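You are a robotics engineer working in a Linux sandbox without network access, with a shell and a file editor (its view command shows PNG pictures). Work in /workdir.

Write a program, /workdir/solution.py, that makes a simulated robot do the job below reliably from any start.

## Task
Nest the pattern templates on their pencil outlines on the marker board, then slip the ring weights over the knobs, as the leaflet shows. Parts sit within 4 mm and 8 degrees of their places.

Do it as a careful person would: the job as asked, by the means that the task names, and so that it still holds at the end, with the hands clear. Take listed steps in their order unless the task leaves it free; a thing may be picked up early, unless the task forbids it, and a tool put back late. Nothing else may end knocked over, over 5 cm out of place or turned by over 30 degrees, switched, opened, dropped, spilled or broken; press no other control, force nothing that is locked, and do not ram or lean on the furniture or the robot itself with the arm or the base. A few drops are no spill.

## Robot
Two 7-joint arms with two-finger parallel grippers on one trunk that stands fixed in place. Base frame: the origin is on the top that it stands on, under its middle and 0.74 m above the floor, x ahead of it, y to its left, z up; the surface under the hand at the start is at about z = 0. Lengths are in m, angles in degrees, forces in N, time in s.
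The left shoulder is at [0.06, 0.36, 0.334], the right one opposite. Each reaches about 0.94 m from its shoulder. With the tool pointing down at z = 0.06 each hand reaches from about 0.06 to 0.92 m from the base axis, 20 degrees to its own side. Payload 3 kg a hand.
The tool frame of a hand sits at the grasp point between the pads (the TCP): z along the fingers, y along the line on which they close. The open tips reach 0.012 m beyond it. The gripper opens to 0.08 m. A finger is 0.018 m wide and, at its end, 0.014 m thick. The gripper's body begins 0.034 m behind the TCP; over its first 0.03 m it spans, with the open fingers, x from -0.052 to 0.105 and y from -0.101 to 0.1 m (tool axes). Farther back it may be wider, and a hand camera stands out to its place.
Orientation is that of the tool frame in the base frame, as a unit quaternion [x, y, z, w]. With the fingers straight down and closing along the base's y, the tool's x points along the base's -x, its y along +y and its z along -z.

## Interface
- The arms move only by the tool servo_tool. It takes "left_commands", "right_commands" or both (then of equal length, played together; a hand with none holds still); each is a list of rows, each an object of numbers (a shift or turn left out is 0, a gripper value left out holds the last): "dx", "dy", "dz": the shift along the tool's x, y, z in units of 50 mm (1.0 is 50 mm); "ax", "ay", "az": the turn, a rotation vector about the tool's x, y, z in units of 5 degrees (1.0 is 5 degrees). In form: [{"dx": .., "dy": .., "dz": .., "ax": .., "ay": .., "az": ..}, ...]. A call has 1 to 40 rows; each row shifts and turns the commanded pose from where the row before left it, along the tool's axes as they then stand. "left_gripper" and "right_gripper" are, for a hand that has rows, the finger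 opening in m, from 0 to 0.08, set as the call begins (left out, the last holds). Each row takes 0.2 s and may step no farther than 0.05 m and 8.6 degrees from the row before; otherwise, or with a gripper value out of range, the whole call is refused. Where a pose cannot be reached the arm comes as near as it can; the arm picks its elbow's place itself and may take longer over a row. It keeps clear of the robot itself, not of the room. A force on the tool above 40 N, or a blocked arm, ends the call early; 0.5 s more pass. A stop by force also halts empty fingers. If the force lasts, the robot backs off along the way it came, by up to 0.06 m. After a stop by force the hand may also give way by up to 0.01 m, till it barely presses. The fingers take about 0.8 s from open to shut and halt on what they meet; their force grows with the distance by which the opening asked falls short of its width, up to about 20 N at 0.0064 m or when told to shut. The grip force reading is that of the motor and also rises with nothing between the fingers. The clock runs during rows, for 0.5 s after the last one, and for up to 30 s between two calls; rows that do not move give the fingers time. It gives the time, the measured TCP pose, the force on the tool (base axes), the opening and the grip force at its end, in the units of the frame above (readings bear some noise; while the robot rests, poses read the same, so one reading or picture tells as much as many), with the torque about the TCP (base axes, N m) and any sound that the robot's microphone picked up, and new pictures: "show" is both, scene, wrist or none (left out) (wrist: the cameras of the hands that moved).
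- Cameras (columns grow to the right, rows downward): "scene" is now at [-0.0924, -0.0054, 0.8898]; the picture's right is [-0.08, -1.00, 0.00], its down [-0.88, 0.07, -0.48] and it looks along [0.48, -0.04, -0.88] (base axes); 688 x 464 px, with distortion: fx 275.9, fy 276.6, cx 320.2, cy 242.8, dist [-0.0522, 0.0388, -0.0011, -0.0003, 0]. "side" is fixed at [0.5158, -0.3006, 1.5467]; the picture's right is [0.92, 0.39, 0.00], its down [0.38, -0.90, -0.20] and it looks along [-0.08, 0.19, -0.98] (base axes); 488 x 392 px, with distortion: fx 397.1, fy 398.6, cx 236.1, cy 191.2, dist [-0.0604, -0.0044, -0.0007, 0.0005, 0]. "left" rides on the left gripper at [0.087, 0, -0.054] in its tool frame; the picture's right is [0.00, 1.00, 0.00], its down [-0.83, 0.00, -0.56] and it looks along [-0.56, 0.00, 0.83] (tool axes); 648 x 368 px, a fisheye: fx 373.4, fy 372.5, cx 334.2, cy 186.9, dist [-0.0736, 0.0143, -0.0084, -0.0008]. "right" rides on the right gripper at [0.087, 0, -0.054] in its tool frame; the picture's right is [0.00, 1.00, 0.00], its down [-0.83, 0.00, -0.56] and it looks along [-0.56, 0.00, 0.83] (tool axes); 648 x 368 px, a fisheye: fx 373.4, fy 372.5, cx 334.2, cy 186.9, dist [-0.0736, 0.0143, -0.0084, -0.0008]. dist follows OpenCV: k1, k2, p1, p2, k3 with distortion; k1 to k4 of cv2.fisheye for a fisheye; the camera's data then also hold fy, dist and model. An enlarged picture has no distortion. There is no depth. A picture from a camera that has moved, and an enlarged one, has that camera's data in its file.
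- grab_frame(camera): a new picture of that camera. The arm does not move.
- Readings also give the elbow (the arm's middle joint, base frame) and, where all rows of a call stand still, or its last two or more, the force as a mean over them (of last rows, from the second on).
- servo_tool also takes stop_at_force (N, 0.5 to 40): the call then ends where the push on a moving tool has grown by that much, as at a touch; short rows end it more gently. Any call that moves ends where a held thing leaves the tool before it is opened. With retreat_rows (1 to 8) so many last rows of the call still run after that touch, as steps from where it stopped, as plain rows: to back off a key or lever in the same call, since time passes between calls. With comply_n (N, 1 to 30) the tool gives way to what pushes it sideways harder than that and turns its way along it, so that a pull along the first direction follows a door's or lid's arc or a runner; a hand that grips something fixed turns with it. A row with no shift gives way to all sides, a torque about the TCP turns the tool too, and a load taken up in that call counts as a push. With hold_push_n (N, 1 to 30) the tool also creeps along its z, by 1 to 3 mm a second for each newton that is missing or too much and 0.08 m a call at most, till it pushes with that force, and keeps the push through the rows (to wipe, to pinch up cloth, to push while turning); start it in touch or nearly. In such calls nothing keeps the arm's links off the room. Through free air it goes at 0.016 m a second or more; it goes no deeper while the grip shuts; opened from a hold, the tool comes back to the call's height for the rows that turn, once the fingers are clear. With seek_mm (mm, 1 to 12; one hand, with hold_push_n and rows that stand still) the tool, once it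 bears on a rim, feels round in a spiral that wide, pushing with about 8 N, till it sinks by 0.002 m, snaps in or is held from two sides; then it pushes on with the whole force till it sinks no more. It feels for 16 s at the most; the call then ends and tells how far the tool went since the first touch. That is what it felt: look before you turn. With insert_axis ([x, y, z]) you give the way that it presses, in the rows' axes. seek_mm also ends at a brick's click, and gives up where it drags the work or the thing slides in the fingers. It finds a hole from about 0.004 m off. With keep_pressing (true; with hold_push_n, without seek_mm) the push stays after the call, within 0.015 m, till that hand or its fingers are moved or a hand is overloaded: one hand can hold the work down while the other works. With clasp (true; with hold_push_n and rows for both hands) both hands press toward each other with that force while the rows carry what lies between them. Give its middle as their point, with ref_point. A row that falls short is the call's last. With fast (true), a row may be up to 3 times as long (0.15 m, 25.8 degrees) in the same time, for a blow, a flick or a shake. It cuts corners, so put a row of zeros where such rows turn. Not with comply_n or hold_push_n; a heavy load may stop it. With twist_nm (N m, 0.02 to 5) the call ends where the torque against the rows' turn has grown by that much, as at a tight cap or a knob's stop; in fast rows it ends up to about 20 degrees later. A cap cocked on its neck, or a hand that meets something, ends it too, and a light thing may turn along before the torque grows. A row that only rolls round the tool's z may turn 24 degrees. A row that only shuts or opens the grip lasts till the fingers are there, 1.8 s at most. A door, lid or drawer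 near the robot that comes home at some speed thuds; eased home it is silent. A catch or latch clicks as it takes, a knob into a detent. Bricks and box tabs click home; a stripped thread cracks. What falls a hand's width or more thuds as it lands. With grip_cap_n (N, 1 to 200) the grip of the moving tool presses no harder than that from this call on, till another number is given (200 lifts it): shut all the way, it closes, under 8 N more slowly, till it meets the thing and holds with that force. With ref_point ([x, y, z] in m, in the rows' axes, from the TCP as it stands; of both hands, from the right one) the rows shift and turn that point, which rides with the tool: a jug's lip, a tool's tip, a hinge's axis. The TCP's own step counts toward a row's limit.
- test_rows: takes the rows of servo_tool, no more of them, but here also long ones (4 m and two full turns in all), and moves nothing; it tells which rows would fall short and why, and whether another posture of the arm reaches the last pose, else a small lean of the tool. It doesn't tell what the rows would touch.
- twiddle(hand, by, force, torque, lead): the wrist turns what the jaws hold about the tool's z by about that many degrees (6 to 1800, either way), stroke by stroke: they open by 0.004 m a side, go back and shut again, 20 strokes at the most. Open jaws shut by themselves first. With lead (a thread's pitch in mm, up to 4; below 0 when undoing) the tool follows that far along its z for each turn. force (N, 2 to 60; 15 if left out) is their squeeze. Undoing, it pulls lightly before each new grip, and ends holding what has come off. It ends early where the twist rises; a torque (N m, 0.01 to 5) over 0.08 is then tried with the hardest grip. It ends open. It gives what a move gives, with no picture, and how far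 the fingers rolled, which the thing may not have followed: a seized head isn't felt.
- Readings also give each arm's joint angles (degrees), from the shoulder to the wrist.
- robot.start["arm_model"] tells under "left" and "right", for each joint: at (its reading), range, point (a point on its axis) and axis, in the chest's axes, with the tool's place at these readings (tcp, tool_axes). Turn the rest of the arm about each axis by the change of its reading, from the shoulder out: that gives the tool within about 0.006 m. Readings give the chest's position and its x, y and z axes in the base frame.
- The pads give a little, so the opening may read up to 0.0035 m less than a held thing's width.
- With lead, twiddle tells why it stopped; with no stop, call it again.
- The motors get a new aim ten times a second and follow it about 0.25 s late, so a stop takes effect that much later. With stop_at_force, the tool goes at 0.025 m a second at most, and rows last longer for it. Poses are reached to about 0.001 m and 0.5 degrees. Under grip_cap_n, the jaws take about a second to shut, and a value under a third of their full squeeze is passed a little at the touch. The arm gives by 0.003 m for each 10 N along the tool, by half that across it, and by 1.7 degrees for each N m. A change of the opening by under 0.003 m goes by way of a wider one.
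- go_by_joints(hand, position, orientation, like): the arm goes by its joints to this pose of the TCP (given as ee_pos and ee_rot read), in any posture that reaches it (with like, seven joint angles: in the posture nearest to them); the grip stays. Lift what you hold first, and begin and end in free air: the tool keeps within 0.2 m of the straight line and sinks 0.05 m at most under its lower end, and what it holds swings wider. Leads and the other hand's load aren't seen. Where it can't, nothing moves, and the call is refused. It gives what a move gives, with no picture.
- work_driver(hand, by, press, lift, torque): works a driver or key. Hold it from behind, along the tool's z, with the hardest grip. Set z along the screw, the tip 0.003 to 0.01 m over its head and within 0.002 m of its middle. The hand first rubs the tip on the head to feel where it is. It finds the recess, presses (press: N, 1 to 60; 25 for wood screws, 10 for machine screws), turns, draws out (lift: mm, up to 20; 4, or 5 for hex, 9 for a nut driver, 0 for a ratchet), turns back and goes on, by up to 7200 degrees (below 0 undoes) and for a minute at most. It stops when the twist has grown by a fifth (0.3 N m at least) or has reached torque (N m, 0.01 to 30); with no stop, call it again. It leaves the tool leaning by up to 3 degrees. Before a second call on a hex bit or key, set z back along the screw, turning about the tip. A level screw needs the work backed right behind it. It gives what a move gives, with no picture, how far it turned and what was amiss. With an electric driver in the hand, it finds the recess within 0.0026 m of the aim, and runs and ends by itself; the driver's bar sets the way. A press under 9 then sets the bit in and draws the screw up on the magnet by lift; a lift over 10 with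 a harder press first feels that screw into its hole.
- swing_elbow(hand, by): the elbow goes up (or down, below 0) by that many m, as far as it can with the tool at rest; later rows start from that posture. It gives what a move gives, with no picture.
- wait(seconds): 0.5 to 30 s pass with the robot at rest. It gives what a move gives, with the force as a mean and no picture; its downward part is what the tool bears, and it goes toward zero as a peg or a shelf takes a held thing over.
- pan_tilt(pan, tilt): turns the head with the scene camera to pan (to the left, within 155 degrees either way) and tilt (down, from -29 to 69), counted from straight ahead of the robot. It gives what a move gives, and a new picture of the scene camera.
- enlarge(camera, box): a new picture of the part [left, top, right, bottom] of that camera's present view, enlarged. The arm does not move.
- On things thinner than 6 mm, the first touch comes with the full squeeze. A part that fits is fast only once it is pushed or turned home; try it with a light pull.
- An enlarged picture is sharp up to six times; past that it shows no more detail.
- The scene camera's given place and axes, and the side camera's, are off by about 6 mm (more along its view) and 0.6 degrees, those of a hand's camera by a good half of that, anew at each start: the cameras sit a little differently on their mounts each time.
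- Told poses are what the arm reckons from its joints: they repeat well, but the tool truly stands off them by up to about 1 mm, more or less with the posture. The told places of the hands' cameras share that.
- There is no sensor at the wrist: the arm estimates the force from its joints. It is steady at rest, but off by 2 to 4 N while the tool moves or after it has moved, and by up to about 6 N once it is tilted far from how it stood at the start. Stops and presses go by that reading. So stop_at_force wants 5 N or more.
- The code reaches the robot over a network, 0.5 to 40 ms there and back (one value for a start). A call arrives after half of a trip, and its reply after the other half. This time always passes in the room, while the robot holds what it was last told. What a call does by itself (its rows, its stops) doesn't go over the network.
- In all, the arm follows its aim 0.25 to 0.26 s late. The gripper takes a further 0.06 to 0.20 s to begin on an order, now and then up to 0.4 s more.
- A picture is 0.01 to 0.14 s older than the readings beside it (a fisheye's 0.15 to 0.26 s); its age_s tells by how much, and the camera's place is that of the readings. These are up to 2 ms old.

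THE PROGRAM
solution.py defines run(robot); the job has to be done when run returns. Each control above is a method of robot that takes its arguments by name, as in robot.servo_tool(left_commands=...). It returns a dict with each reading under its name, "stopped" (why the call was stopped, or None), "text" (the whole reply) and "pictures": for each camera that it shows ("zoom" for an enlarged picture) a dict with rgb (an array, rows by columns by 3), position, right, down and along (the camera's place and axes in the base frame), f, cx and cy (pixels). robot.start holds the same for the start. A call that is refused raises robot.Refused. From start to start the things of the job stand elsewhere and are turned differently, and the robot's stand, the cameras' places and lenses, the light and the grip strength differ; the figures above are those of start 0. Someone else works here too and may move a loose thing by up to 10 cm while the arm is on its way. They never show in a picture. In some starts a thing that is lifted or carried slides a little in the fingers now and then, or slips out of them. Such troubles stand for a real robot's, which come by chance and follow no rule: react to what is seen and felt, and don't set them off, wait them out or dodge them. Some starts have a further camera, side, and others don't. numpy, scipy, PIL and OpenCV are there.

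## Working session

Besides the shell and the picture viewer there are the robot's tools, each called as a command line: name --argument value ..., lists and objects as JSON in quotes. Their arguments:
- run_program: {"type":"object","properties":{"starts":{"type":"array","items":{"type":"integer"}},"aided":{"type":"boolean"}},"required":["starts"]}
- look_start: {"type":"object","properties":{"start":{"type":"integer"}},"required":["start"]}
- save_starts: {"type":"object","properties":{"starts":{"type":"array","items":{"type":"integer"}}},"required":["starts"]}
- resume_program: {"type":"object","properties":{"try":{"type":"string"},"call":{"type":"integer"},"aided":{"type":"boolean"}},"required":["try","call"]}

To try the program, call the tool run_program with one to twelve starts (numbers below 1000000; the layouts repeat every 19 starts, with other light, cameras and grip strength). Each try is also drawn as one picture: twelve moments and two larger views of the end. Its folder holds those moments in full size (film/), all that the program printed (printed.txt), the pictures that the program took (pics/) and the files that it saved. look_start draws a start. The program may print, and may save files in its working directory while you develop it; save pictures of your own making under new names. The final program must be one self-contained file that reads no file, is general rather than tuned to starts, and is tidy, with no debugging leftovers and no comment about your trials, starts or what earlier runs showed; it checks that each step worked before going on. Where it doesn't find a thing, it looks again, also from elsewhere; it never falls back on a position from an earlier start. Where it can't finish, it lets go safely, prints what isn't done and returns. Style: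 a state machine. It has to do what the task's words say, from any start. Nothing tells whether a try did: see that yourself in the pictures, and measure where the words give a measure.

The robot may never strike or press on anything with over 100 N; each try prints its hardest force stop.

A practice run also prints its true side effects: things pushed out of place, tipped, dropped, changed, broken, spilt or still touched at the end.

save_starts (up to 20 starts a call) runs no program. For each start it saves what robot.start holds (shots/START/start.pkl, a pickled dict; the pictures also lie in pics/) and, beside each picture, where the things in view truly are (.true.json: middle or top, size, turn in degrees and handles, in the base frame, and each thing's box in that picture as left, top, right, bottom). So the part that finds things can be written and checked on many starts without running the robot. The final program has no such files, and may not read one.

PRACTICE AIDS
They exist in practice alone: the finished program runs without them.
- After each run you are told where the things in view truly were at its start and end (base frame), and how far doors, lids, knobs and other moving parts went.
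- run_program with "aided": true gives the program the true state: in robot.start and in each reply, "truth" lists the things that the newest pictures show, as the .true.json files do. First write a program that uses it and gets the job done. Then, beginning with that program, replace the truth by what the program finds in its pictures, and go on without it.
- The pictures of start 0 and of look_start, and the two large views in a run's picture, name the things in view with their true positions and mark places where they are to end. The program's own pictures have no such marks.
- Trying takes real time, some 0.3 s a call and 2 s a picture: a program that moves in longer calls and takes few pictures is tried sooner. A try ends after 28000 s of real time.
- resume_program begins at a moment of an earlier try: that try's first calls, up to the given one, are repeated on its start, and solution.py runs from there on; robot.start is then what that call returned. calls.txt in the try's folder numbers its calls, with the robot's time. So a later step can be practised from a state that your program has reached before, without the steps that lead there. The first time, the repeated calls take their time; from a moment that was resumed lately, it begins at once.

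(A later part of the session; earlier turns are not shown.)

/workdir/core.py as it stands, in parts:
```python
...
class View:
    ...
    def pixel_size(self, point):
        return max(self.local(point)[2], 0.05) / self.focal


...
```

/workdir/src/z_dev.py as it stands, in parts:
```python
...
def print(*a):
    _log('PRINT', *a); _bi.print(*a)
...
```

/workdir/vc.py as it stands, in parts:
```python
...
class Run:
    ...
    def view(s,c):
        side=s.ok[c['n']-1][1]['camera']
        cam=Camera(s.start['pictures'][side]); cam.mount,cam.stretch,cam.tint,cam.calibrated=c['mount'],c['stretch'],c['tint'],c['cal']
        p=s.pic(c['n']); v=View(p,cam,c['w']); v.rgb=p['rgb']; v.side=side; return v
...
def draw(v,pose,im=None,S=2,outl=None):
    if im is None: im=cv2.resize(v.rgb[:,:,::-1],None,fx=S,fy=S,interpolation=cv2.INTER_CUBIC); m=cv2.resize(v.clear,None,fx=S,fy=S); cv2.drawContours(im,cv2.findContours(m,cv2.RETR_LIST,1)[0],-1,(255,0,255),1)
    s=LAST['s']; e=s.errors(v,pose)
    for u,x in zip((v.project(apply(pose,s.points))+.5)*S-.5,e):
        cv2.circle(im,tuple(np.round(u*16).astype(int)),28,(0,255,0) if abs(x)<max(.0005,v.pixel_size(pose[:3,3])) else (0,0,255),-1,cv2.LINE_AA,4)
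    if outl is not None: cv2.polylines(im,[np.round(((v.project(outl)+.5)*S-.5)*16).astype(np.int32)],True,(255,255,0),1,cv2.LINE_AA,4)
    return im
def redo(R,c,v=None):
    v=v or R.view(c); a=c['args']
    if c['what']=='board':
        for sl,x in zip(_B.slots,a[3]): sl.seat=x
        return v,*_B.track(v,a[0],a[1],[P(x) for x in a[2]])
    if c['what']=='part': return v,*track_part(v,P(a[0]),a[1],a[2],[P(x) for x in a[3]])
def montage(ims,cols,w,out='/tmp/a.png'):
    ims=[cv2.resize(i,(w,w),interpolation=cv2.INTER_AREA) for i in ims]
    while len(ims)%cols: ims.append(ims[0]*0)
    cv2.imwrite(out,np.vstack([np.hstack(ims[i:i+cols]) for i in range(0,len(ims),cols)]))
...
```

```bash
cd /workdir && cat src/z_dev.py ed.py lg.sh vc.py build.sh tplan.py truth.py dev.py
```

```text
# ---- DEV HOOKS
import pickle as _pickle, time as _time, traceback as _tb, builtins as _bi, sys as _sys
np.set_printoptions(precision=2, suppress=True, linewidth=200)
_D = dict(n=0, t0=_time.time(), rec=[], cases=[], t=0, log=None, save=True)
def _log(*a):
    _bi.print(f"[{_D['n']:3d} {_D['t']:5.0f}s r{_time.time()-_D['t0']:4.0f} c{_time.process_time():4.0f}]", *a, file=_D['log'], flush=True)
def print(*a):
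    _log('PRINT', *a); _bi.print(*a)
def _p6(T):
    return f"{T[:3,3]*1000} {np.degrees(Rotation.from_matrix(T[:3,:3]).as_euler('ZYX'))[::-1]}"
def _rel(a, b): return _p6(np.linalg.solve(a, b))
class _Spy:
    def __init__(s, robot): s.r = robot; s.start = robot.start; s.Refused = robot.Refused
    def __getattr__(s, name):
        def f(**k):
            try: r = getattr(s.r, name)(**k)
            except s.Refused as e:
                _D['rec'].append((name, k, str(e))); _log('REFUSED', name, e, k if name != 'servo_tool' else ''); raise
            _D['n'] += 1; _D['t'] = r.get('t', _D['t'])
            _D['rec'].append((name, k, {a: ({c: {x: y for x, y in p.items() if x != 'rgb'} for c, p in b.items()} if a == 'pictures' else b) for a, b in r.items()}))
            ex = [l for l in r['text'].split('\n') if not l.startswith(('left_', 'right_', 'chest', 't:', 'head', 'left joints', 'right joints', 'truth'))]
            if name != 'enlarge' and (ex or r['stopped']): _log('   ', name, r['stopped'], ex)
            if name == 'go_by_joints':
                h = k['hand']; _log('    go', h, np.array(k['position']) * 1000, np.round(k['like']), 'dq', np.abs(np.array(r[h + '_joint angles']) - k['like']).max().round(1))
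            return r
        return f
_vi = View.__init__
def _vinit(s, picture, camera, w):
    _vi(s, picture, camera, w); s.n, s.w, s.cal = _D['n'], w, camera.calibrated
View.__init__ = _vinit
def _case(v, what, *a):
    _D['cases'].append(dict(what=what, n=v.n, w=v.w, cal=v.cal, mount=v.camera.mount, stretch=v.camera.stretch, tint=v.camera.tint, state=_D.get('state'), args=a))
def _ps(parts): return [(p.kind.name, p.pose) for p in parts]
_tp = track_part
def track_part(view, part, spreads, reaches, others=()):
    pose, sup = _tp(view, part, spreads, reaches, others)
    _case(view, 'part', _ps([part])[0], spreads, reaches, _ps(others), pose, sup)
    _log(f'    track v{view.n} {part.kind.name} sup {sup:.2f} d', _rel(part.pose, pose), 'at', _p6(pose))
    return pose, sup
_bt = Board.track
def _btrack(s, view, pose, reaches, others=()):
    p, sup = _bt(s, view, pose, reaches, others)
    _case(view, 'board', pose, reaches, _ps(others), [x.seat for x in s.slots], p, sup)
    _log(f'    board v{view.n} sup {sup:.2f} d', _rel(pose, p))
    return p, sup
Board.track = _btrack
_bc = Board.calibrate
def _bcal(s, views, poses):
    p, e = _bc(s, views, poses); _log('    CAL', _p6(p), f'err {e*1000:.2f} mount', _p6(views[0].camera.mount), (views[0].camera.stretch - 1) * 100); return p, e
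Board.calibrate = _bcal
_rg = recognise
def recognise(view, kinds, middle, radius, others=()):
    sc, p = _rg(view, kinds, middle, radius, others)
    _case(view, 'rec', [k.name for k in kinds], middle, radius, _ps(others))
    _log(f'    recognise v{view.n}', kinds[0].colour, middle * 1000, f'{sc:.2f}', p and (p.kind.name, _p6(p.pose))); return sc, p
_sl = Job.sight_load
def _sload(s):
    r = _sl(s); _log('    LOAD vs goal', _rel(r[0], r[1]), f'misfit {s.plan.part.kind.misfit(r[0], r[1])*1000:.2f} w {s.plan.arm.width*1000:.1f}'); return r
Job.sight_load = _sload
_cs = Job.check_seat
def _cseat(s, view, board, slot, tol):
    ok = _cs(s, view, board, slot, tol)
    _log('    SEAT', slot.kind.name, ok and (_rel(slot.pose, slot.seat) + f' misfit {slot.kind.misfit(slot.pose, slot.seat)*1000:.2f}')); return ok
Job.check_seat = _cseat
_ca = Arm.check_arrival
def _carr(s, stopped, goal):
    if difference(s.tool, goal)[0] > 0.0007 or difference(s.tool, goal)[1] > 0.4 * DEG: _log('    arrival', _rel(goal, s.tool))
    _ca(s, stopped, goal)
Arm.check_arrival = _carr
def _wrap(st):
    f = getattr(Job, st.name.lower())
    def g(s):
        _D['state'] = st.name; _log(st.name); r = f(s)
        if st is State.CHOOSE and r is State.APPROACH:
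            p = s.plan; _log(f'  PLAN {p.part.kind.name} {p.arm.side} cost {p.cost:.2f} lean {np.degrees(np.arcsin(p.grip[2,0])):.0f}', 'from', p.part.pose[:3, 3] * 1000, 'to', p.goal[:2, 3] * 1000, 'slot' if p.slot else 'SPARE', np.degrees(p.posture).round())
        if st is State.SURVEY: _log('  board', _p6(s.board.pose), 'leaflet', _p6(s.room.leaflet), 'table', s.room.table_outline()[0] * 1000, len(s.room.trays))
        if st is State.FIND_PARTS: _log('  LOOSE', len(s.loose), sorted(p.kind.name[:4] for p in s.loose))
        return r
    setattr(Job, st.name.lower(), g)
for _s in State:
    if _s is not State.DONE: _wrap(_s)
def run(robot):
    _D['log'] = open('log.txt', 'w') if _D['save'] else _sys.stdout
    try: Job(_Spy(robot)).run()
    except Exception: print(_tb.format_exc())
    if _D['save']:
        st = dict(robot.start); st['pictures'] = {k: v for k, v in st['pictures'].items() if k in ('left', 'right')}
        _pickle.dump((st, _D['rec'], _D['cases']), open('rec.pkl', 'wb'))
def sub(f,*pairs):
    p='/workdir/src/'+{'a':'a_model','b':'b_vision','c':'c_motion','d':'d_job','z':'z_dev'}[f]+'.py'; s=open(p).read()
    for a,b in zip(pairs[::2],pairs[1::2]):
        assert s.count(a)==1,(s.count(a),a)
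        s=s.replace(a,b)
    open(p,'w').write(s)
def between(f,a,b,new):
    p='/workdir/src/'+{'a':'a_model','b':'b_vision','c':'c_motion','d':'d_job','z':'z_dev'}[f]+'.py'; s=open(p).read()
    assert s.count(a)==1,(s.count(a),a)
    i=s.index(a); j=s.index(b,i) if b else len(s)
    open(p,'w').write(s[:i]+new+s[j:])
#!/bin/bash
# compact log: lg.sh 012_0 [from] [to]
awk -v a=${2:-0} -v b=${3:-99999} '{n=substr($0,2,4)+0; if(n>=a&&n<=b) print}' /workdir/runs/${1/_/_start}/log.txt | sed -E 's/^\[ *([0-9]+) [^]]*\]/\1/; s/ +/ /g; s/\[ /[/g; s/ \]/]/g; s/ at \[.*//' 
# vision cases: load & draw
import sys,pickle,glob,os
import core
from core import *
from dev import load
np.set_printoptions(precision=2,suppress=True,linewidth=170)
KN={k.name:k for k in KINDS}
def p6(T): return np.r_[T[:3,3]*1000,np.degrees(Rotation.from_matrix(T[:3,:3]).as_euler('ZYX'))[::-1]]
def rel(a,b): return p6(np.linalg.solve(a,b))
def P(x): return Part(KN[x[0]],x[1])
_B=Board()
class Run:
    def __init__(s,d):
        s.d=d if os.path.exists(d) else 'runs/'+d.replace('_','_start'); s.start,s.rec,s.cases=pickle.load(open(s.d+'/rec.pkl','rb'))
        s.ok=[r for r in s.rec if not isinstance(r[2],str)]
        ns=[i+1 for i,r in enumerate(s.ok) if r[0]=='enlarge']
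        s.files=dict(zip(ns,sorted(glob.glob(s.d+'/pics/*_zoom.png'),key=lambda f:int(os.path.basename(f).split('_')[0]))))
    def pic(s,n): return load(s.files[n])
    def view(s,c):
        side=s.ok[c['n']-1][1]['camera']
        cam=Camera(s.start['pictures'][side]); cam.mount,cam.stretch,cam.tint,cam.calibrated=c['mount'],c['stretch'],c['tint'],c['cal']
        p=s.pic(c['n']); v=View(p,cam,c['w']); v.rgb=p['rgb']; v.side=side; return v
LAST={}
_tr=core.track
def _track(view,pose,sight,spreads,reaches):
    def s2(p,r):
        LAST['s']=x=sight(p,r); return x
    return _tr(view,pose,s2,spreads,reaches)
core.track=_track
def draw(v,pose,im=None,S=2,outl=None):
    if im is None: im=cv2.resize(v.rgb[:,:,::-1],None,fx=S,fy=S,interpolation=cv2.INTER_CUBIC); m=cv2.resize(v.clear,None,fx=S,fy=S); cv2.drawContours(im,cv2.findContours(m,cv2.RETR_LIST,1)[0],-1,(255,0,255),1)
    s=LAST['s']; e=s.errors(v,pose)
    for u,x in zip((v.project(apply(pose,s.points))+.5)*S-.5,e):
        cv2.circle(im,tuple(np.round(u*16).astype(int)),28,(0,255,0) if abs(x)<max(.0005,v.pixel_size(pose[:3,3])) else (0,0,255),-1,cv2.LINE_AA,4)
    if outl is not None: cv2.polylines(im,[np.round(((v.project(outl)+.5)*S-.5)*16).astype(np.int32)],True,(255,255,0),1,cv2.LINE_AA,4)
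    return im
def redo(R,c,v=None):
    v=v or R.view(c); a=c['args']
    if c['what']=='board':
        for sl,x in zip(_B.slots,a[3]): sl.seat=x
        return v,*_B.track(v,a[0],a[1],[P(x) for x in a[2]])
    if c['what']=='part': return v,*track_part(v,P(a[0]),a[1],a[2],[P(x) for x in a[3]])
def montage(ims,cols,w,out='/tmp/a.png'):
    ims=[cv2.resize(i,(w,w),interpolation=cv2.INTER_AREA) for i in ims]
    while len(ims)%cols: ims.append(ims[0]*0)
    cv2.imwrite(out,np.vstack([np.hstack(ims[i:i+cols]) for i in range(0,len(ims),cols)]))
if __name__=='__main__':
    ims=[]
    for a in sys.argv[1:]:
        if '_' in a: R=Run(a); continue
        n=int(a); im=None; best={}
        for c in R.cases:
            if c['n']==n and c['what']!='rec':
                key=(c['what'],tuple(np.round(c['args'][0][1][:2,3],2)) if c['what']=='part' else 0)
                if key not in best or c['args'][-1]>best[key]['args'][-1]: best[key]=c
        for c in best.values():
            v,p,sup=redo(R,c); print(n,c['what'],round(sup,2),len(LAST['s'].points),LAST['s'].sought,p6(p))
            im=draw(v,p,im,outl=Part(KN[c['args'][0][0]],p).plate() if c['what']=='part' else None)
        if im is None: im=cv2.resize(R.pic(n)['rgb'][:,:,::-1],None,fx=2,fy=2)
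        cv2.putText(im,f'{R.d[5:]} {n}',(5,40),0,1.2,(0,0,255),2); ims.append(im)
    k=len(ims); cols=1 if k==1 else 2 if k<=4 else 3 if k<=9 else 4
    montage(ims,cols,{1:900,2:750,3:560,4:450}[cols])
#!/bin/bash
cd /workdir
files="src/a_model.py src/b_vision.py src/c_motion.py src/d_job.py"
python3 - $files <<'P' > core.py
import sys
print("\n\n".join(open(f).read() for f in sys.argv[1:]),end="")
P
if [ "$1" = dev ]; then (cat core.py; echo; echo; cat src/z_dev.py $2) > solution.py; else cp core.py solution.py; fi
python3 -c "import solution" && wc -l solution.py
# offline planning test on true layouts
import sys,time,os
from core import *
from dev import *
from truth import truth
np.set_printoptions(precision=3,suppress=True,linewidth=170)
class Fake:
    class Refused(Exception): pass
def room_of(s,d):
    f=f'/tmp/room{s}.pkl'
    if not os.path.exists(f):
        cams={k:Camera(d['pictures'][k]) for k in('left','right')}
        V=[View(load(f'{sdir(s)}/pics/00{i}_zoom.png'),cams[k],.08) for i,k in((3,'left'),(4,'right'))]
        top=TopView(V,(.35,0),.9,.004)
        table,half=find_table(top); on=top.inside(apply(table,at_height(rectangle(*half),0)))
        b=find_board(top,on); free=on&~top.inside(apply(b,at_height(BOARD_OUTSIDE,0)))
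        L=find_leaflet(V,top,table,free); free&=~top.inside(apply(L,at_height(LEAFLET_FOOT,0)))
        R=Room(table,half,L,find_trays(V,top,free))
        t2=TopView(V[1:],(.35,-.3),.5,.0025,flat_pose(0,0,.01),[R.leaflet_corners()])
        rings=[b.mean(0) for b in t2.blobs((t2.colour('black')>.5)&t2.inside(R.table_outline())&(R.fixtures_gap(at_height(t2.points,0))>0.01)&(t2.points[...,1]<table[1,3]),.025)]
        pickle.dump((table,half,L,R.trays,rings),open(f,'wb'))
    *a,rings=pickle.load(open(f,'rb'))
    return Room(*a),rings
def setup(s):
    r=Fake(); r.start=d=pickle.load(open(f'shots/{s}/start.pkl','rb'))
    J=Job(r); J.room,rings=room_of(s,d)
    for t in truth(s):
        P=flat_pose(*t['centre'][:2],t['foot_top_z'][0],t['yaw']*DEG)
        if 'marker' in t['name']: J.board.pose=P; continue
        k=[k for k in KINDS if t['name'].startswith(k.name)][0]
        J.loose.append(Part(k,P@flat_pose({VENT:.0045,TAB:.001}.get(k,0),0)))
    for p in rings:
        if all(np.linalg.norm(x.pose[:2,3]-p)>.04 for x in J.loose) and sum(x.kind is RING for x in J.loose)<5 and np.hypot(*p)>.09: J.loose.append(Part(RING,flat_pose(*p,J.room.floor(J.board.pose,p))))
    return J
hops=[]
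def go(s,q): s.posture=np.array(q); s.tool=s.frames(s.posture)[-1]; hops.append(s.tool[2,3])
Arm.go=go
Arm.set_fingers=lambda s,w: setattr(s,'width',w)
Arm.servo=lambda s,*a,**k: None
if __name__=='__main__':
  for s in map(int,sys.argv[1:]):
    J=setup(s); J.raise_hands(); J.parked=set(); J.furnish()
    for a in J.arms: J.park(a)
    print('=== start',s,[np.degrees(a.posture).round() for a in J.arms],[a.tool[:3,3] for a in J.arms])
    for it in range(25):
        t0=time.time(); hops.clear()
        try:
            st=J.choose()
            if st is State.SEARCH: print('missing',J.open_slots()[0].kind.name); sl=J.open_slots()[0]; sl.seat=sl.pose; continue
            if st is not State.APPROACH: break
            p=J.plan; t1=time.time()
            J.furnish(); p.arm.width=p.part.kind.grip_width+FINGER_ROOM; J.travel(p.arm,p.posture); h1=list(hops); hops.clear()
            p.arm.width=p.part.kind.grip_width; J.hold(np.linalg.inv(p.grip)); J.carry(); J.hold(None)
            if p.cost>3 or not p.slot or max(hops)>.16 or time.time()-t0>8 or len(sys.argv)==2:
                print(f'{p.part.kind.name[:7]:8}{p.arm.side[0]} {p.part.pose[:2,3]} cost {p.cost:.1f} lean {np.degrees(np.arcsin(p.grip[2,0])):.0f}','slot' if p.slot else f'SPARE {p.goal[:2,3]}',np.degrees(p.posture).round().astype(int),np.degrees(p.arm.posture).round().astype(int),len(h1),np.array(hops).round(2),f'{t1-t0:.1f} {time.time()-t1:.1f}')
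            if p.slot: p.slot.seat=p.slot.pose; J.loose.remove(p.part)
            else: p.part.pose=p.goal
        except Trouble as e:
            sl=J.open_slots()[0]; print('TROUBLE',e,[x.pose[:2,3] for x in J.loose if x.kind is sl.kind]); sl.seat=sl.pose
            if J.plan: J.hold(None)
import json,glob
def truth(s):
    T={}
    for f in glob.glob(f'shots/{s}/pics/*.true.json'):
        for t in json.load(open(f))['things']:
            T[(t['name'],tuple(t['centre']))]=t
    return [T[k] for k in sorted(T)]
if __name__=='__main__':
  for s in range(19):
    if s==2: continue
    print('---',s)
    print('; '.join(f"{t['name'].split()[0]} {t['centre'][0]:.2f},{t['centre'][1]:.2f},{t['foot_top_z'][0]*1000:.0f} {t['yaw']:.0f}" for t in truth(s)))
import json,glob,cv2,numpy as np,pickle
def load(f):
    p={k:(np.array(v) if isinstance(v,list) else v) for k,v in json.load(open(f[:-4]+'.json')).items()}
    p['rgb']=cv2.imread(f)[:,:,::-1].copy(); return p
STARTS=[s for s in range(19) if s!=2]
def sdir(s): return (glob.glob(f'runs/009_start{s}')+glob.glob(f'runs/010_start{s}'))[0]
```

```bash
cd /workdir && ./lg.sh 012_1 | grep -v "recognise\|    go" | cut -c1-200 | tail -90
```

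```text
22 CALIBRATE
23 go left [379.7 292. 439.27] [3. -28. 6. 128. 5. 101. 7.] dq 1.3
25 go right [373.92 -72.95 228.88] [42. 5. -0. 126. 0. 79. 0.] dq 7.2
27 board v27 sup 0.92 d [2.33 -3.32 1.2] [-0.04 0.23 -0.05]
28 go right [351.03 -86.29 114.14] [28. 3. 14. 154. 21. 26. 61.] dq 7.8
30 board v30 sup 0.98 d [-4.11 -3.79 -0.33] [0.13 0.11 -0.02]
31 go right [358.58 -94.55 114.14] [57. 3. -14. 154. -21. 26. -61.] dq 9.8
33 board v33 sup 0.96 d [3.59 3.65 -0.1] [-0.27 0.07 -0.03]
34 go right [360.33 -86.71 114.14] [46. 2. -5. 161. -10. 7. -161.] dq 6.6
36 board v36 sup 0.95 d [-3.92 5.25 -0.5] [-0.11 -0.08 -0.01]
36 CAL [356.16 -88.77 -0.] [-0. 0. -89.91] err 0.05 mount [0.55 5.25 2.57] [0.03 -0.14 -0.01] [-0.11 -0.15]
36 SURVEY
37 go right [379.7 -468. 439.27] [-15. -26. -0. 127. -6. 100. -15.] dq 1.0
44 board v44 sup 0.27 d [7.65 2.36 0.11] [0.01 -0. 0.12]
44 board v44 sup 1.00 d [-7.6 -2.38 0.27] [0.03 0.06 0.13]
44 board [355.64 -88.2 0.] [0. 0. -89.87] leaflet [522. -100. 0.] [0. 0. 0.] table [746. 528.] 2
44 FIND_PARTS
48 track v48 pocket flap sup 0.87 d [-0.66 0.31 0.] [0. 0. -1.11]
48 track v48 pocket flap sup 0.35 d [0.8 -0.42 -0.] [0. -0. -1.17]
50 track v50 pocket flap sup 1.00 d [0.75 -0.05 0.] [0. -0. 0.09]
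50 track v50 pocket flap sup 0.47 d [-0.77 0.09 0.] [-0. -0. 0.03]
52 track v52 pocket flap sup 0.75 d [-0.07 0.12 0.] [0. 0. -0.12]
52 track v52 pocket flap sup 0.34 d [-0.02 -0.31 0.] [0. -0. -0.09]
54 track v54 pocket flap sup 1.00 d [0.27 0.13 0.] [-0. 0. -1.06]
54 track v54 pocket flap sup 0.47 d [-0.3 -0.13 0.] [0. -0. -0.99]
56 track v56 ring weight sup 0.62 d [-1.58 -1.45 -0.] [-0. 0. 0.]
58 track v58 ring weight sup 0.50 d [-0.19 -2.23 -0.] [-0. -0. 0.]
62 track v62 cuff sup 1.00 d [-0.34 1.01 0.] [0. 0. 0.09]
62 track v62 cuff sup 0.82 d [0.34 -1. 0.] [-0. -0. 0.1]
64 track v64 sleeve tab sup 0.88 d [0.41 -0.42 0.] [0. -0. 0.08]
64 track v64 sleeve tab sup 0.75 d [0.05 0.42 0.] [-0. 0. 0.1]
66 track v66 zip guard sup 1.00 d [1.35 0.16 0.] [0. 0. -1.36]
66 track v66 zip guard sup 0.19 d [-1.92 0.67 0.] [-0. 0. -2.25]
68 track v68 placket sup 1.00 d [0.01 0.4 0.] [0. 0. 0.09]
68 track v68 placket sup 0.73 d [5.25 -0.39 0.] [-0. -0. 0.08]
70 track v70 diamond gusset sup 0.96 d [-1.13 1.16 0.] [-0. -0. -2.08]
72 track v72 vent gusset sup 0.95 d [0.98 -1.57 0.] [-0. 0. 2.49]
72 track v72 vent gusset sup 0.12 d [2.22 -4.96 -0.] [-0. 0. -10.72]
74 track v74 vent gusset sup 0.98 d [1.04 -2.12 0.] [-0. -0. 2.94]
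74 track v74 vent gusset sup 0.06 d [-0.37 -2.83 0.] [-0. 0. -17.32]
76 track v76 ring weight sup 0.52 d [2.25 0.46 -0.] [0. -0. 0.]
76 LOOSE 12 ['cuff', 'diam', 'plac', 'pock', 'pock', 'pock', 'pock', 'ring', 'slee', 'vent', 'vent', 'zip ']
76 CHOOSE
76 PLAN pocket flap right cost 0.76 lean 12 from [195.49 156.06 0.] to [272.99 -19.89] slot [64. 26. 9. 126. 12. 35. 53.]
76 APPROACH
78 go right [397.02 63.76 148.79] [52. 18. -2. 122. 11. 50. 32.] dq 1.4
79 go right [195.49 156.06 73.65] [64. 26. 9. 126. 12. 35. 53.] dq 0.4
81 track v81 pocket flap sup 1.00 d [-0.03 0.89 0.] [-0. -0. -0.12]
81 track v81 pocket flap sup 0.46 d [0.02 -0.9 0.] [0. -0. -0.16]
81 GRASP
82 arrival [-0.08 0.17 0.75] [-0.14 0.2 0.1]
84 CARRY
85 go right [272.88 -19.73 72.9] [65. 12. -8. 149. 22. 29. 27.] dq 1.6
85 SET_DOWN
87 track v87 pocket flap sup 0.97 d [1.9 0.08 0.15] [1.07 0.55 -0.33]
87 board v87 sup 1.00 d [0.65 0.99 -0.24] [0.05 0.01 -0.]
87 LOAD vs goal [2.14 0.99 44.76] [1.37 0.45 -0.43] misfit 2.81 w 13.1
88 arrival [0.24 0.54 0.28] [0.23 -0.3 -0.32]
90 track v90 pocket flap sup 0.88 d [0.74 1.05 1.87] [0.46 -0.74 0.1]
90 board v90 sup 1.00 d [0.81 0.92 -0.27] [0.1 -0.05 -0.08]
90 LOAD vs goal [1.3 1.24 12.12] [0.18 -0.7 0.54] misfit 2.31 w 13.1
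94 track v94 pocket flap sup 1.00 d [-1.9 -0.94 -2.53] [0.28 -0.07 -0.3]
94 board v94 sup 1.00 d [0.95 0.91 -0.2] [0.08 -0.07 -0.08]
94 LOAD vs goal [-1.18 -2.35 0.17] [0.35 -0.03 -0.5] misfit 3.17 w 13.1
95 arrival [0.45 -0.51 3.04] [-0. -0.11 0.12]
99 track v99 pocket flap sup 0.98 d [0.22 1.49 0.42] [-1.56 0.39 -0.12]
99 board v99 sup 0.99 d [0.9 0.92 -0.15] [0.08 -0.07 -0.1]
99 LOAD vs goal [0.4 1.78 1.24] [-1.77 0.27 -0.14] misfit 1.99 w 13.1
100 arrival [-0.07 -0.39 0.8] [0.11 0.01 0.01]
101 arrival [-0.06 0.29 0.02] [0.26 0.25 0.2]
104 track v104 pocket flap sup 0.81 d [0.51 3.3 1.49] [-2.89 1.05 -0.67]
104 board v104 sup 1.00 d [0.82 0.78 -0.35] [0.07 -0.08 -0.06]
104 LOAD vs goal [0.7 2.44 2.57] [-2.88 0.85 -0.33] misfit 2.92 w 13.1
105 arrival [0.08 -0.26 0.87] [0.11 0.12 -0.1]
106 arrival [-0.11 0.23 -0.28] [-0.42 0.06 0.01]
109 track v109 pocket flap sup 0.70 d [0.35 3.92 2.78] [-3.49 1.35 -0.43]
109 board v109 sup 1.00 d [0.79 0.94 -0.25] [0.06 -0.11 -0.08]
109 LOAD vs goal [0.83 3.28 5.04] [-4.15 1.78 -0.56] misfit 4.04 w 13.1
110 arrival [0.19 -0.79 3.19] [-0.27 0.44 -0.04]
110 PRINT SET_DOWN: the pocket flap does not go into its place
110 RECOVER
113 CARRY
113 PRINT CARRY: the pocket flap cannot be set down as it is held
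113 LET_GO
114 servo_tool stopped in row 19 (right hand): the force on the tool changed by as much as was asked; the commanded pose now lies on the row's line, as far along as the tool got ["stopped in row 19 (r
116 WITHDRAW
117 go right [369.66 -106.9 35.4] [59. 19. -15. 150. 30. 18. 21.] dq 1.1
117 arrival [-0.17 0.42 -0.22] [-0.03 0.46 0.05]
118 go right [387.13 -468. 439.27] [-14. -25. -1. 126. -6. 99. -14.] dq 0.7
119 PRINT Not done: pocket flap (step 2), pocket flap (step 2), vent gusset (step 3), vent gusset (step 3), diamond gusset (step 3), pocket flap (step 4), pocket flap (step 4), zip guard (step 5), cuf
```

```bash
cd /workdir && cat t10.py t11.py; python3 t11.py 012_1 | tail -50; ls runs/012_start1 runs/012_start1/film
```

```text
from vc import *
R=Run(sys.argv[1]); a,b=int(sys.argv[2]),int(sys.argv[3])
def T(r,s): return make_pose(Rotation.from_quat(r[s+'_ee_rot']).as_matrix(),r[s+'_ee_pos'])
cmd={s:T(R.start,s) for s in('left','right')}; side='left'
for i,(name,k,r) in enumerate(R.ok,1):
    x=''
    if name=='go_by_joints': side=k['hand']; cmd[side]=make_pose(Rotation.from_quat(k['orientation']).as_matrix(),k['position'])
    if name=='servo_tool':
        side='left' if 'left_commands' in k else 'right'; old=cmd[side]
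        for row in k[side+'_commands']:
            v=np.array([row.get(n,0) for n in('dx','dy','dz','ax','ay','az')])*([.05]*3+[5*DEG]*3); cmd[side]=cmd[side]@nudge(v)
        x=f"{len(k[side+'_commands'])} rows {rel(old,cmd[side])}"
        if r['stopped']: cmd[side]=T(r,side)
    if not a<=i<=b: continue
    if name=='enlarge':
        p=r['pictures']['zoom']; s=k['camera']
        print(i,'  cam ',round(r.get('t',0),1),rel(cmd[s],make_pose(Rotation.from_matrix(np.c_[p['right'],p['down'],p['along']]).as_matrix(),p['position'])@np.linalg.inv(CAMERA_ON_TOOL)), rel(T(r,s),make_pose(Rotation.from_matrix(np.c_[p['right'],p['down'],p['along']]).as_matrix(),p['position'])@np.linalg.inv(CAMERA_ON_TOOL)) if s+'_ee_pos' in r else rel(T(last,s),make_pose(Rotation.from_matrix(np.c_[p['right'],p['down'],p['along']]).as_matrix(),p['position'])@np.linalg.inv(CAMERA_ON_TOOL)))
    else: print(i,name[:5],side[0],round(r['t'],1),rel(cmd[side],T(r,side)),np.array(r[side+'_force']).round(0),x); last=r
from vc import *
def T(r,s): return make_pose(Rotation.from_quat(r[s+'_ee_rot']).as_matrix(),r[s+'_ee_pos'])
for d in sys.argv[1:]:
  R=Run(d)
  for side in ('left','right'):
    prev=None
    for i,(name,k,r) in enumerate(R.ok,1):
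        if name!='enlarge': last=r; continue
        if k['camera']!=side: continue
        p=r['pictures']['zoom']; t=T(last,side); c=make_pose(Rotation.from_matrix(np.c_[p['right'],p['down'],p['along']]).as_matrix(),p['position'])@np.linalg.inv(CAMERA_ON_TOOL)
        if prev is not None and difference(prev,t)[0]<.06 and difference(prev,t)[1]<.2: continue
        prev=t
        print(i,side[0],t[:3,3],round(np.degrees(np.arctan2(t[1,0],t[0,0]))),'tool',rel(t,c),'base',(c-t)[:3,3]*1000,np.round(last[side+'_joint angles']))
6 l [0.38 0.3  0.44] 180 tool [-0.61  0.21 -0.27 -0.05 -0.05 -0.09] base [0.67 0.2  0.03] [ 20. -29.  -9. 129.   0. 100.  13.]
13 l [ 0.32 -0.04  0.22] 123 tool [-0.31  0.25 -0.02 -0.01  0.01 -0.1 ] base [ 0.38 -0.12 -0.04] [ 52.   2.   5. 132.  -0.  56.   0.]
16 l [ 0.35 -0.09  0.11] -157 tool [-0.81 -0.02 -0.29  0.02 -0.09  0.01] base [0.79 0.32 0.14] [ 45.  19.  11. 129.  11.  34.  69.]
19 l [ 0.36 -0.08  0.11] 43 tool [-0.13  0.1  -0.03  0.08  0.1  -0.  ] base [-0.03 -0.16  0.01] [ 66.  19.  -8. 129. -13.  34. -67.]
22 l [ 0.35 -0.09  0.11] -47 tool [-0.12 -0.29 -0.11  0.03  0.01  0.02] base [0.12 0.3  0.09] [  63.   17.   -6.  136.   -1.   16. -168.]
40 l [0.38 0.29 0.44] 180 tool [-0.49 -0.08 -0.04 -0.05 -0.01 -0.01] base [ 0.47 -0.08 -0.14] [  4. -28.   4. 128.   5. 100.   8.]
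8 r [ 0.38 -0.3   0.44] -180 tool [-0.61  0.34  0.98 -0.04  0.06 -0.08] base [ 0.22  0.35 -1.13] [ 20. -28.  -9. 128.   0. 100.  12.]
27 r [ 0.37 -0.07  0.23] -138 tool [-0.98 -0.57  0.53 -0.11 -0.01  0.  ] base [ 0.82 -0.03 -0.95] [ 35.   5.   7. 126.  -0.  79.   1.]
30 r [ 0.35 -0.09  0.11] 143 tool [-0.39  1.3   1.12 -0.08  0.09  0.04] base [ 0.94  0.93 -1.17] [ 36.   2.   7. 154.  22.  27.  60.]
33 r [ 0.36 -0.09  0.11] -58 tool [ 0.49 -1.29  0.99  0.09 -0.01  0.02] base [ 1.43  0.14 -0.9 ] [ 47.   3.  -5. 154. -22.  27. -60.]
36 r [ 0.36 -0.09  0.11] 33 tool [ 1.58  0.42  1.71  0.03 -0.01  0.03] base [ 1.78  0.65 -1.4 ] [  39.    2.    2.  161.  -12.    7. -160.]
42 r [ 0.38 -0.47  0.44] -180 tool [-0.82  0.73  0.61 -0.05  0.01 -0.05] base [ 0.54  0.73 -0.86] [-14. -27.  -1. 127.  -6.  99. -15.]
81 r [0.2  0.16 0.07] -171 tool [-0.95  0.57  0.8  -0.1  -0.03  0.01] base [ 0.66  0.68 -0.98] [ 65.  25.   9. 126.  12.  34.  53.]
87 r [ 0.27 -0.02  0.07] -170 tool [-0.99  0.58  0.78  0.05 -0.07 -0.  ] base [ 0.68  0.71 -0.97] [ 64.  12.  -6. 149.  22.  29.  28.]
runs/012_start1:
calls.txt
film
film.png
log.txt
pics
printed.txt
rec.pkl
solution.py

runs/012_start1/film:
00_0s.png
01_19s.png
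02_33s.png
03_44s.png
04_58s.png
05_70s.png
06_86s.png
07_98s.png
08_111s.png
09_127s.png
10_142s.png
11_155s.png
```

```bash
cd /workdir && python3 vc.py 012_1 87 90 94 109; python3 t10.py 012_1 81 110
```

```text
87 part 0.97 56 58 [272.93 -18.41  53.25   1.32   0.44  89.7 ]
87 board 1.0 106 106 [356.63 -88.85  -0.24   0.05   0.01 -89.87]
90 part 0.88 51 58 [272.73 -19.26  20.43   0.08  -0.65  90.59]
90 board 1.0 122 122 [356.57 -89.    -0.27   0.1   -0.05 -89.95]
94 part 1.0 57 57 [276.32 -21.89   8.57   0.28   0.04  89.55]
94 board 1.0 109 109 [356.55 -89.15  -0.2    0.08  -0.07 -89.95]
109 part 0.7 51 61 [270.72 -19.71  13.36  -4.21   1.89  89.5 ]
109 board 1.0 96 96 [356.58 -88.98  -0.25   0.06  -0.11 -89.95]Traceback (most recent call last):
  File "/workdir/t10.py", line 17, in <module>
    print(i,'  cam ',round(r.get('t',0),1),rel(cmd[s],make_pose(Rotation.from_matrix(np.c_[p['right'],p['down'],p['along']]).as_matrix(),p['position'])@np.linalg.inv(CAMERA_ON_TOOL)), rel(T(r,s),make_pose(Rotation.from_matrix(np.c_[p['right'],p['down'],p['along']]).as_matrix(),p['position'])@np.linalg.inv(CAMERA_ON_TOOL)) if s+'_ee_pos' in r else rel(T(last,s),make_pose(Rotation.from_matrix(np.c_[p['right'],p['down'],p['along']]).as_matrix(),p['position'])@np.linalg.inv(CAMERA_ON_TOOL)))
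                                                                                                                                                                                                                                                                                                                                                                   ^^^^
NameError: name 'last' is not defined. Did you mean: 'list'?
```

View /tmp/a.png

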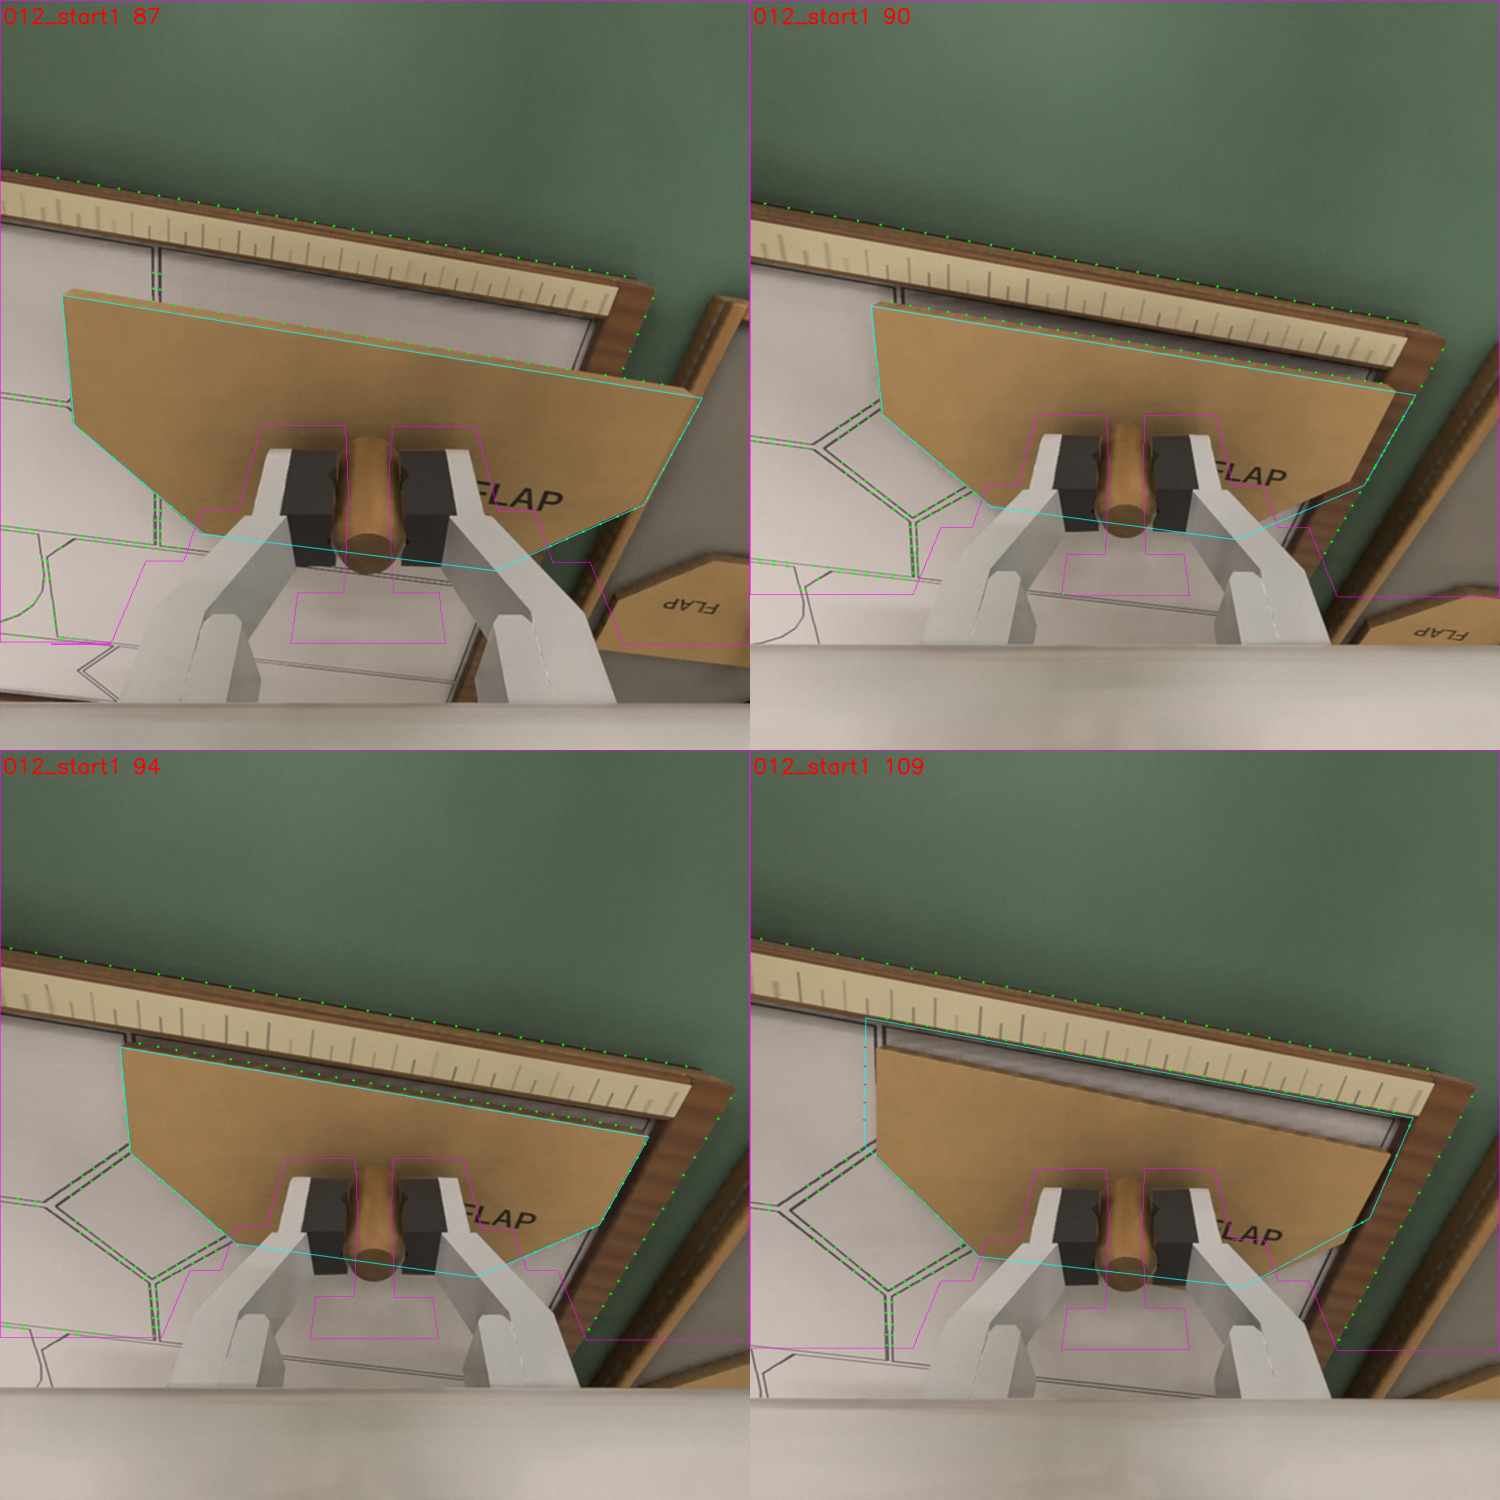

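```bash
cd /workdir && python3 - <<'E'
from vc import *
R=Run('012_1')
for n,pts in ((109,dict(plate=(950-750,1120-750),plate2=(1340-750,1190-750),shade=(1130-750,1165-750),wall=(1100-750,1095-750),frame=(1400-750,1220-750),frame2=(1440-750,1100-750),ruler=(1010-750,1020-750),paper=(800-750,1200-750),mat=(1000-750,850-750),rim=(1450-750,1300-750),knob=(1125-750,1220-750))),(94,dict(plate=(200,1120-750),wall=(400,1090-750),wall2=(250,1064-750),gap=(635,1200-750))),(87,dict(plate=(200,380),wall=(300,330)))):
    c=[c for c in R.cases if c['n']==n][0]; v=R.view(c); S=v.layers.shape[0]/750; print(v.layers.shape, v.pixel_size(c['args'][0][1][:3,3]))
    for k,(x,y) in pts.items(): print(n,k,v.layers[int(y*S),int(x*S)],v.rgb[int(y*S),int(x*S)])
R=Run('012_0')
ims=[]
for n in (56,58,60):
    c=[c for c in R.cases if c['n']==n and c['what']=='part'][0]; v,p,s=redo(R,c); ims.append(draw(v,p))
R=Run('012_1')
for n in (56,58,76):
    c=[c for c in R.cases if c['n']==n and c['what']=='part'][0]; v,p,s=redo(R,c); ims.append(draw(v,p))
montage(ims,3,500)
E
```

```text
(648, 648, 3) 0.00032590167887242266
109 plate [0.56 0.12 4.74] [151 119  77]
109 plate2 [0.57 0.12 4.74] [152 119  77]
109 shade [0.58 0.11 4.44] [114  87  56]
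109 wall [0.5  0.09 4.7 ] [145 114  79]
109 frame [0.61 0.03 4.17] [89 61 42]
109 frame2 [0.68 0.06 4.32] [107  74  47]
109 ruler [0.22 0.1  5.1 ] [185 168 133]
109 paper [0.   0.02 5.09] [177 166 159]
109 mat [-0.07  0.22  4.57] [ 90 107  87]
109 rim [0.24 0.06 4.47] [98 86 70]
109 knob [0.75 0.12 4.51] [132  94  55]
(648, 648, 3) 0.00032942577370330037
94 plate [0.56 0.12 4.75] [151 119  77]
94 wall [0.47 0.09 4.14] [78 62 42]
94 wall2 [0.45 0.08 4.13] [78 61 43]
94 gap [0.6  0.03 4.19] [90 62 43]
(648, 648, 3) 0.0002783642407320156
87 plate [0.54 0.1  4.69] [144 112  74]
87 wall [0.55 0.12 4.74] [149 117  76]
```

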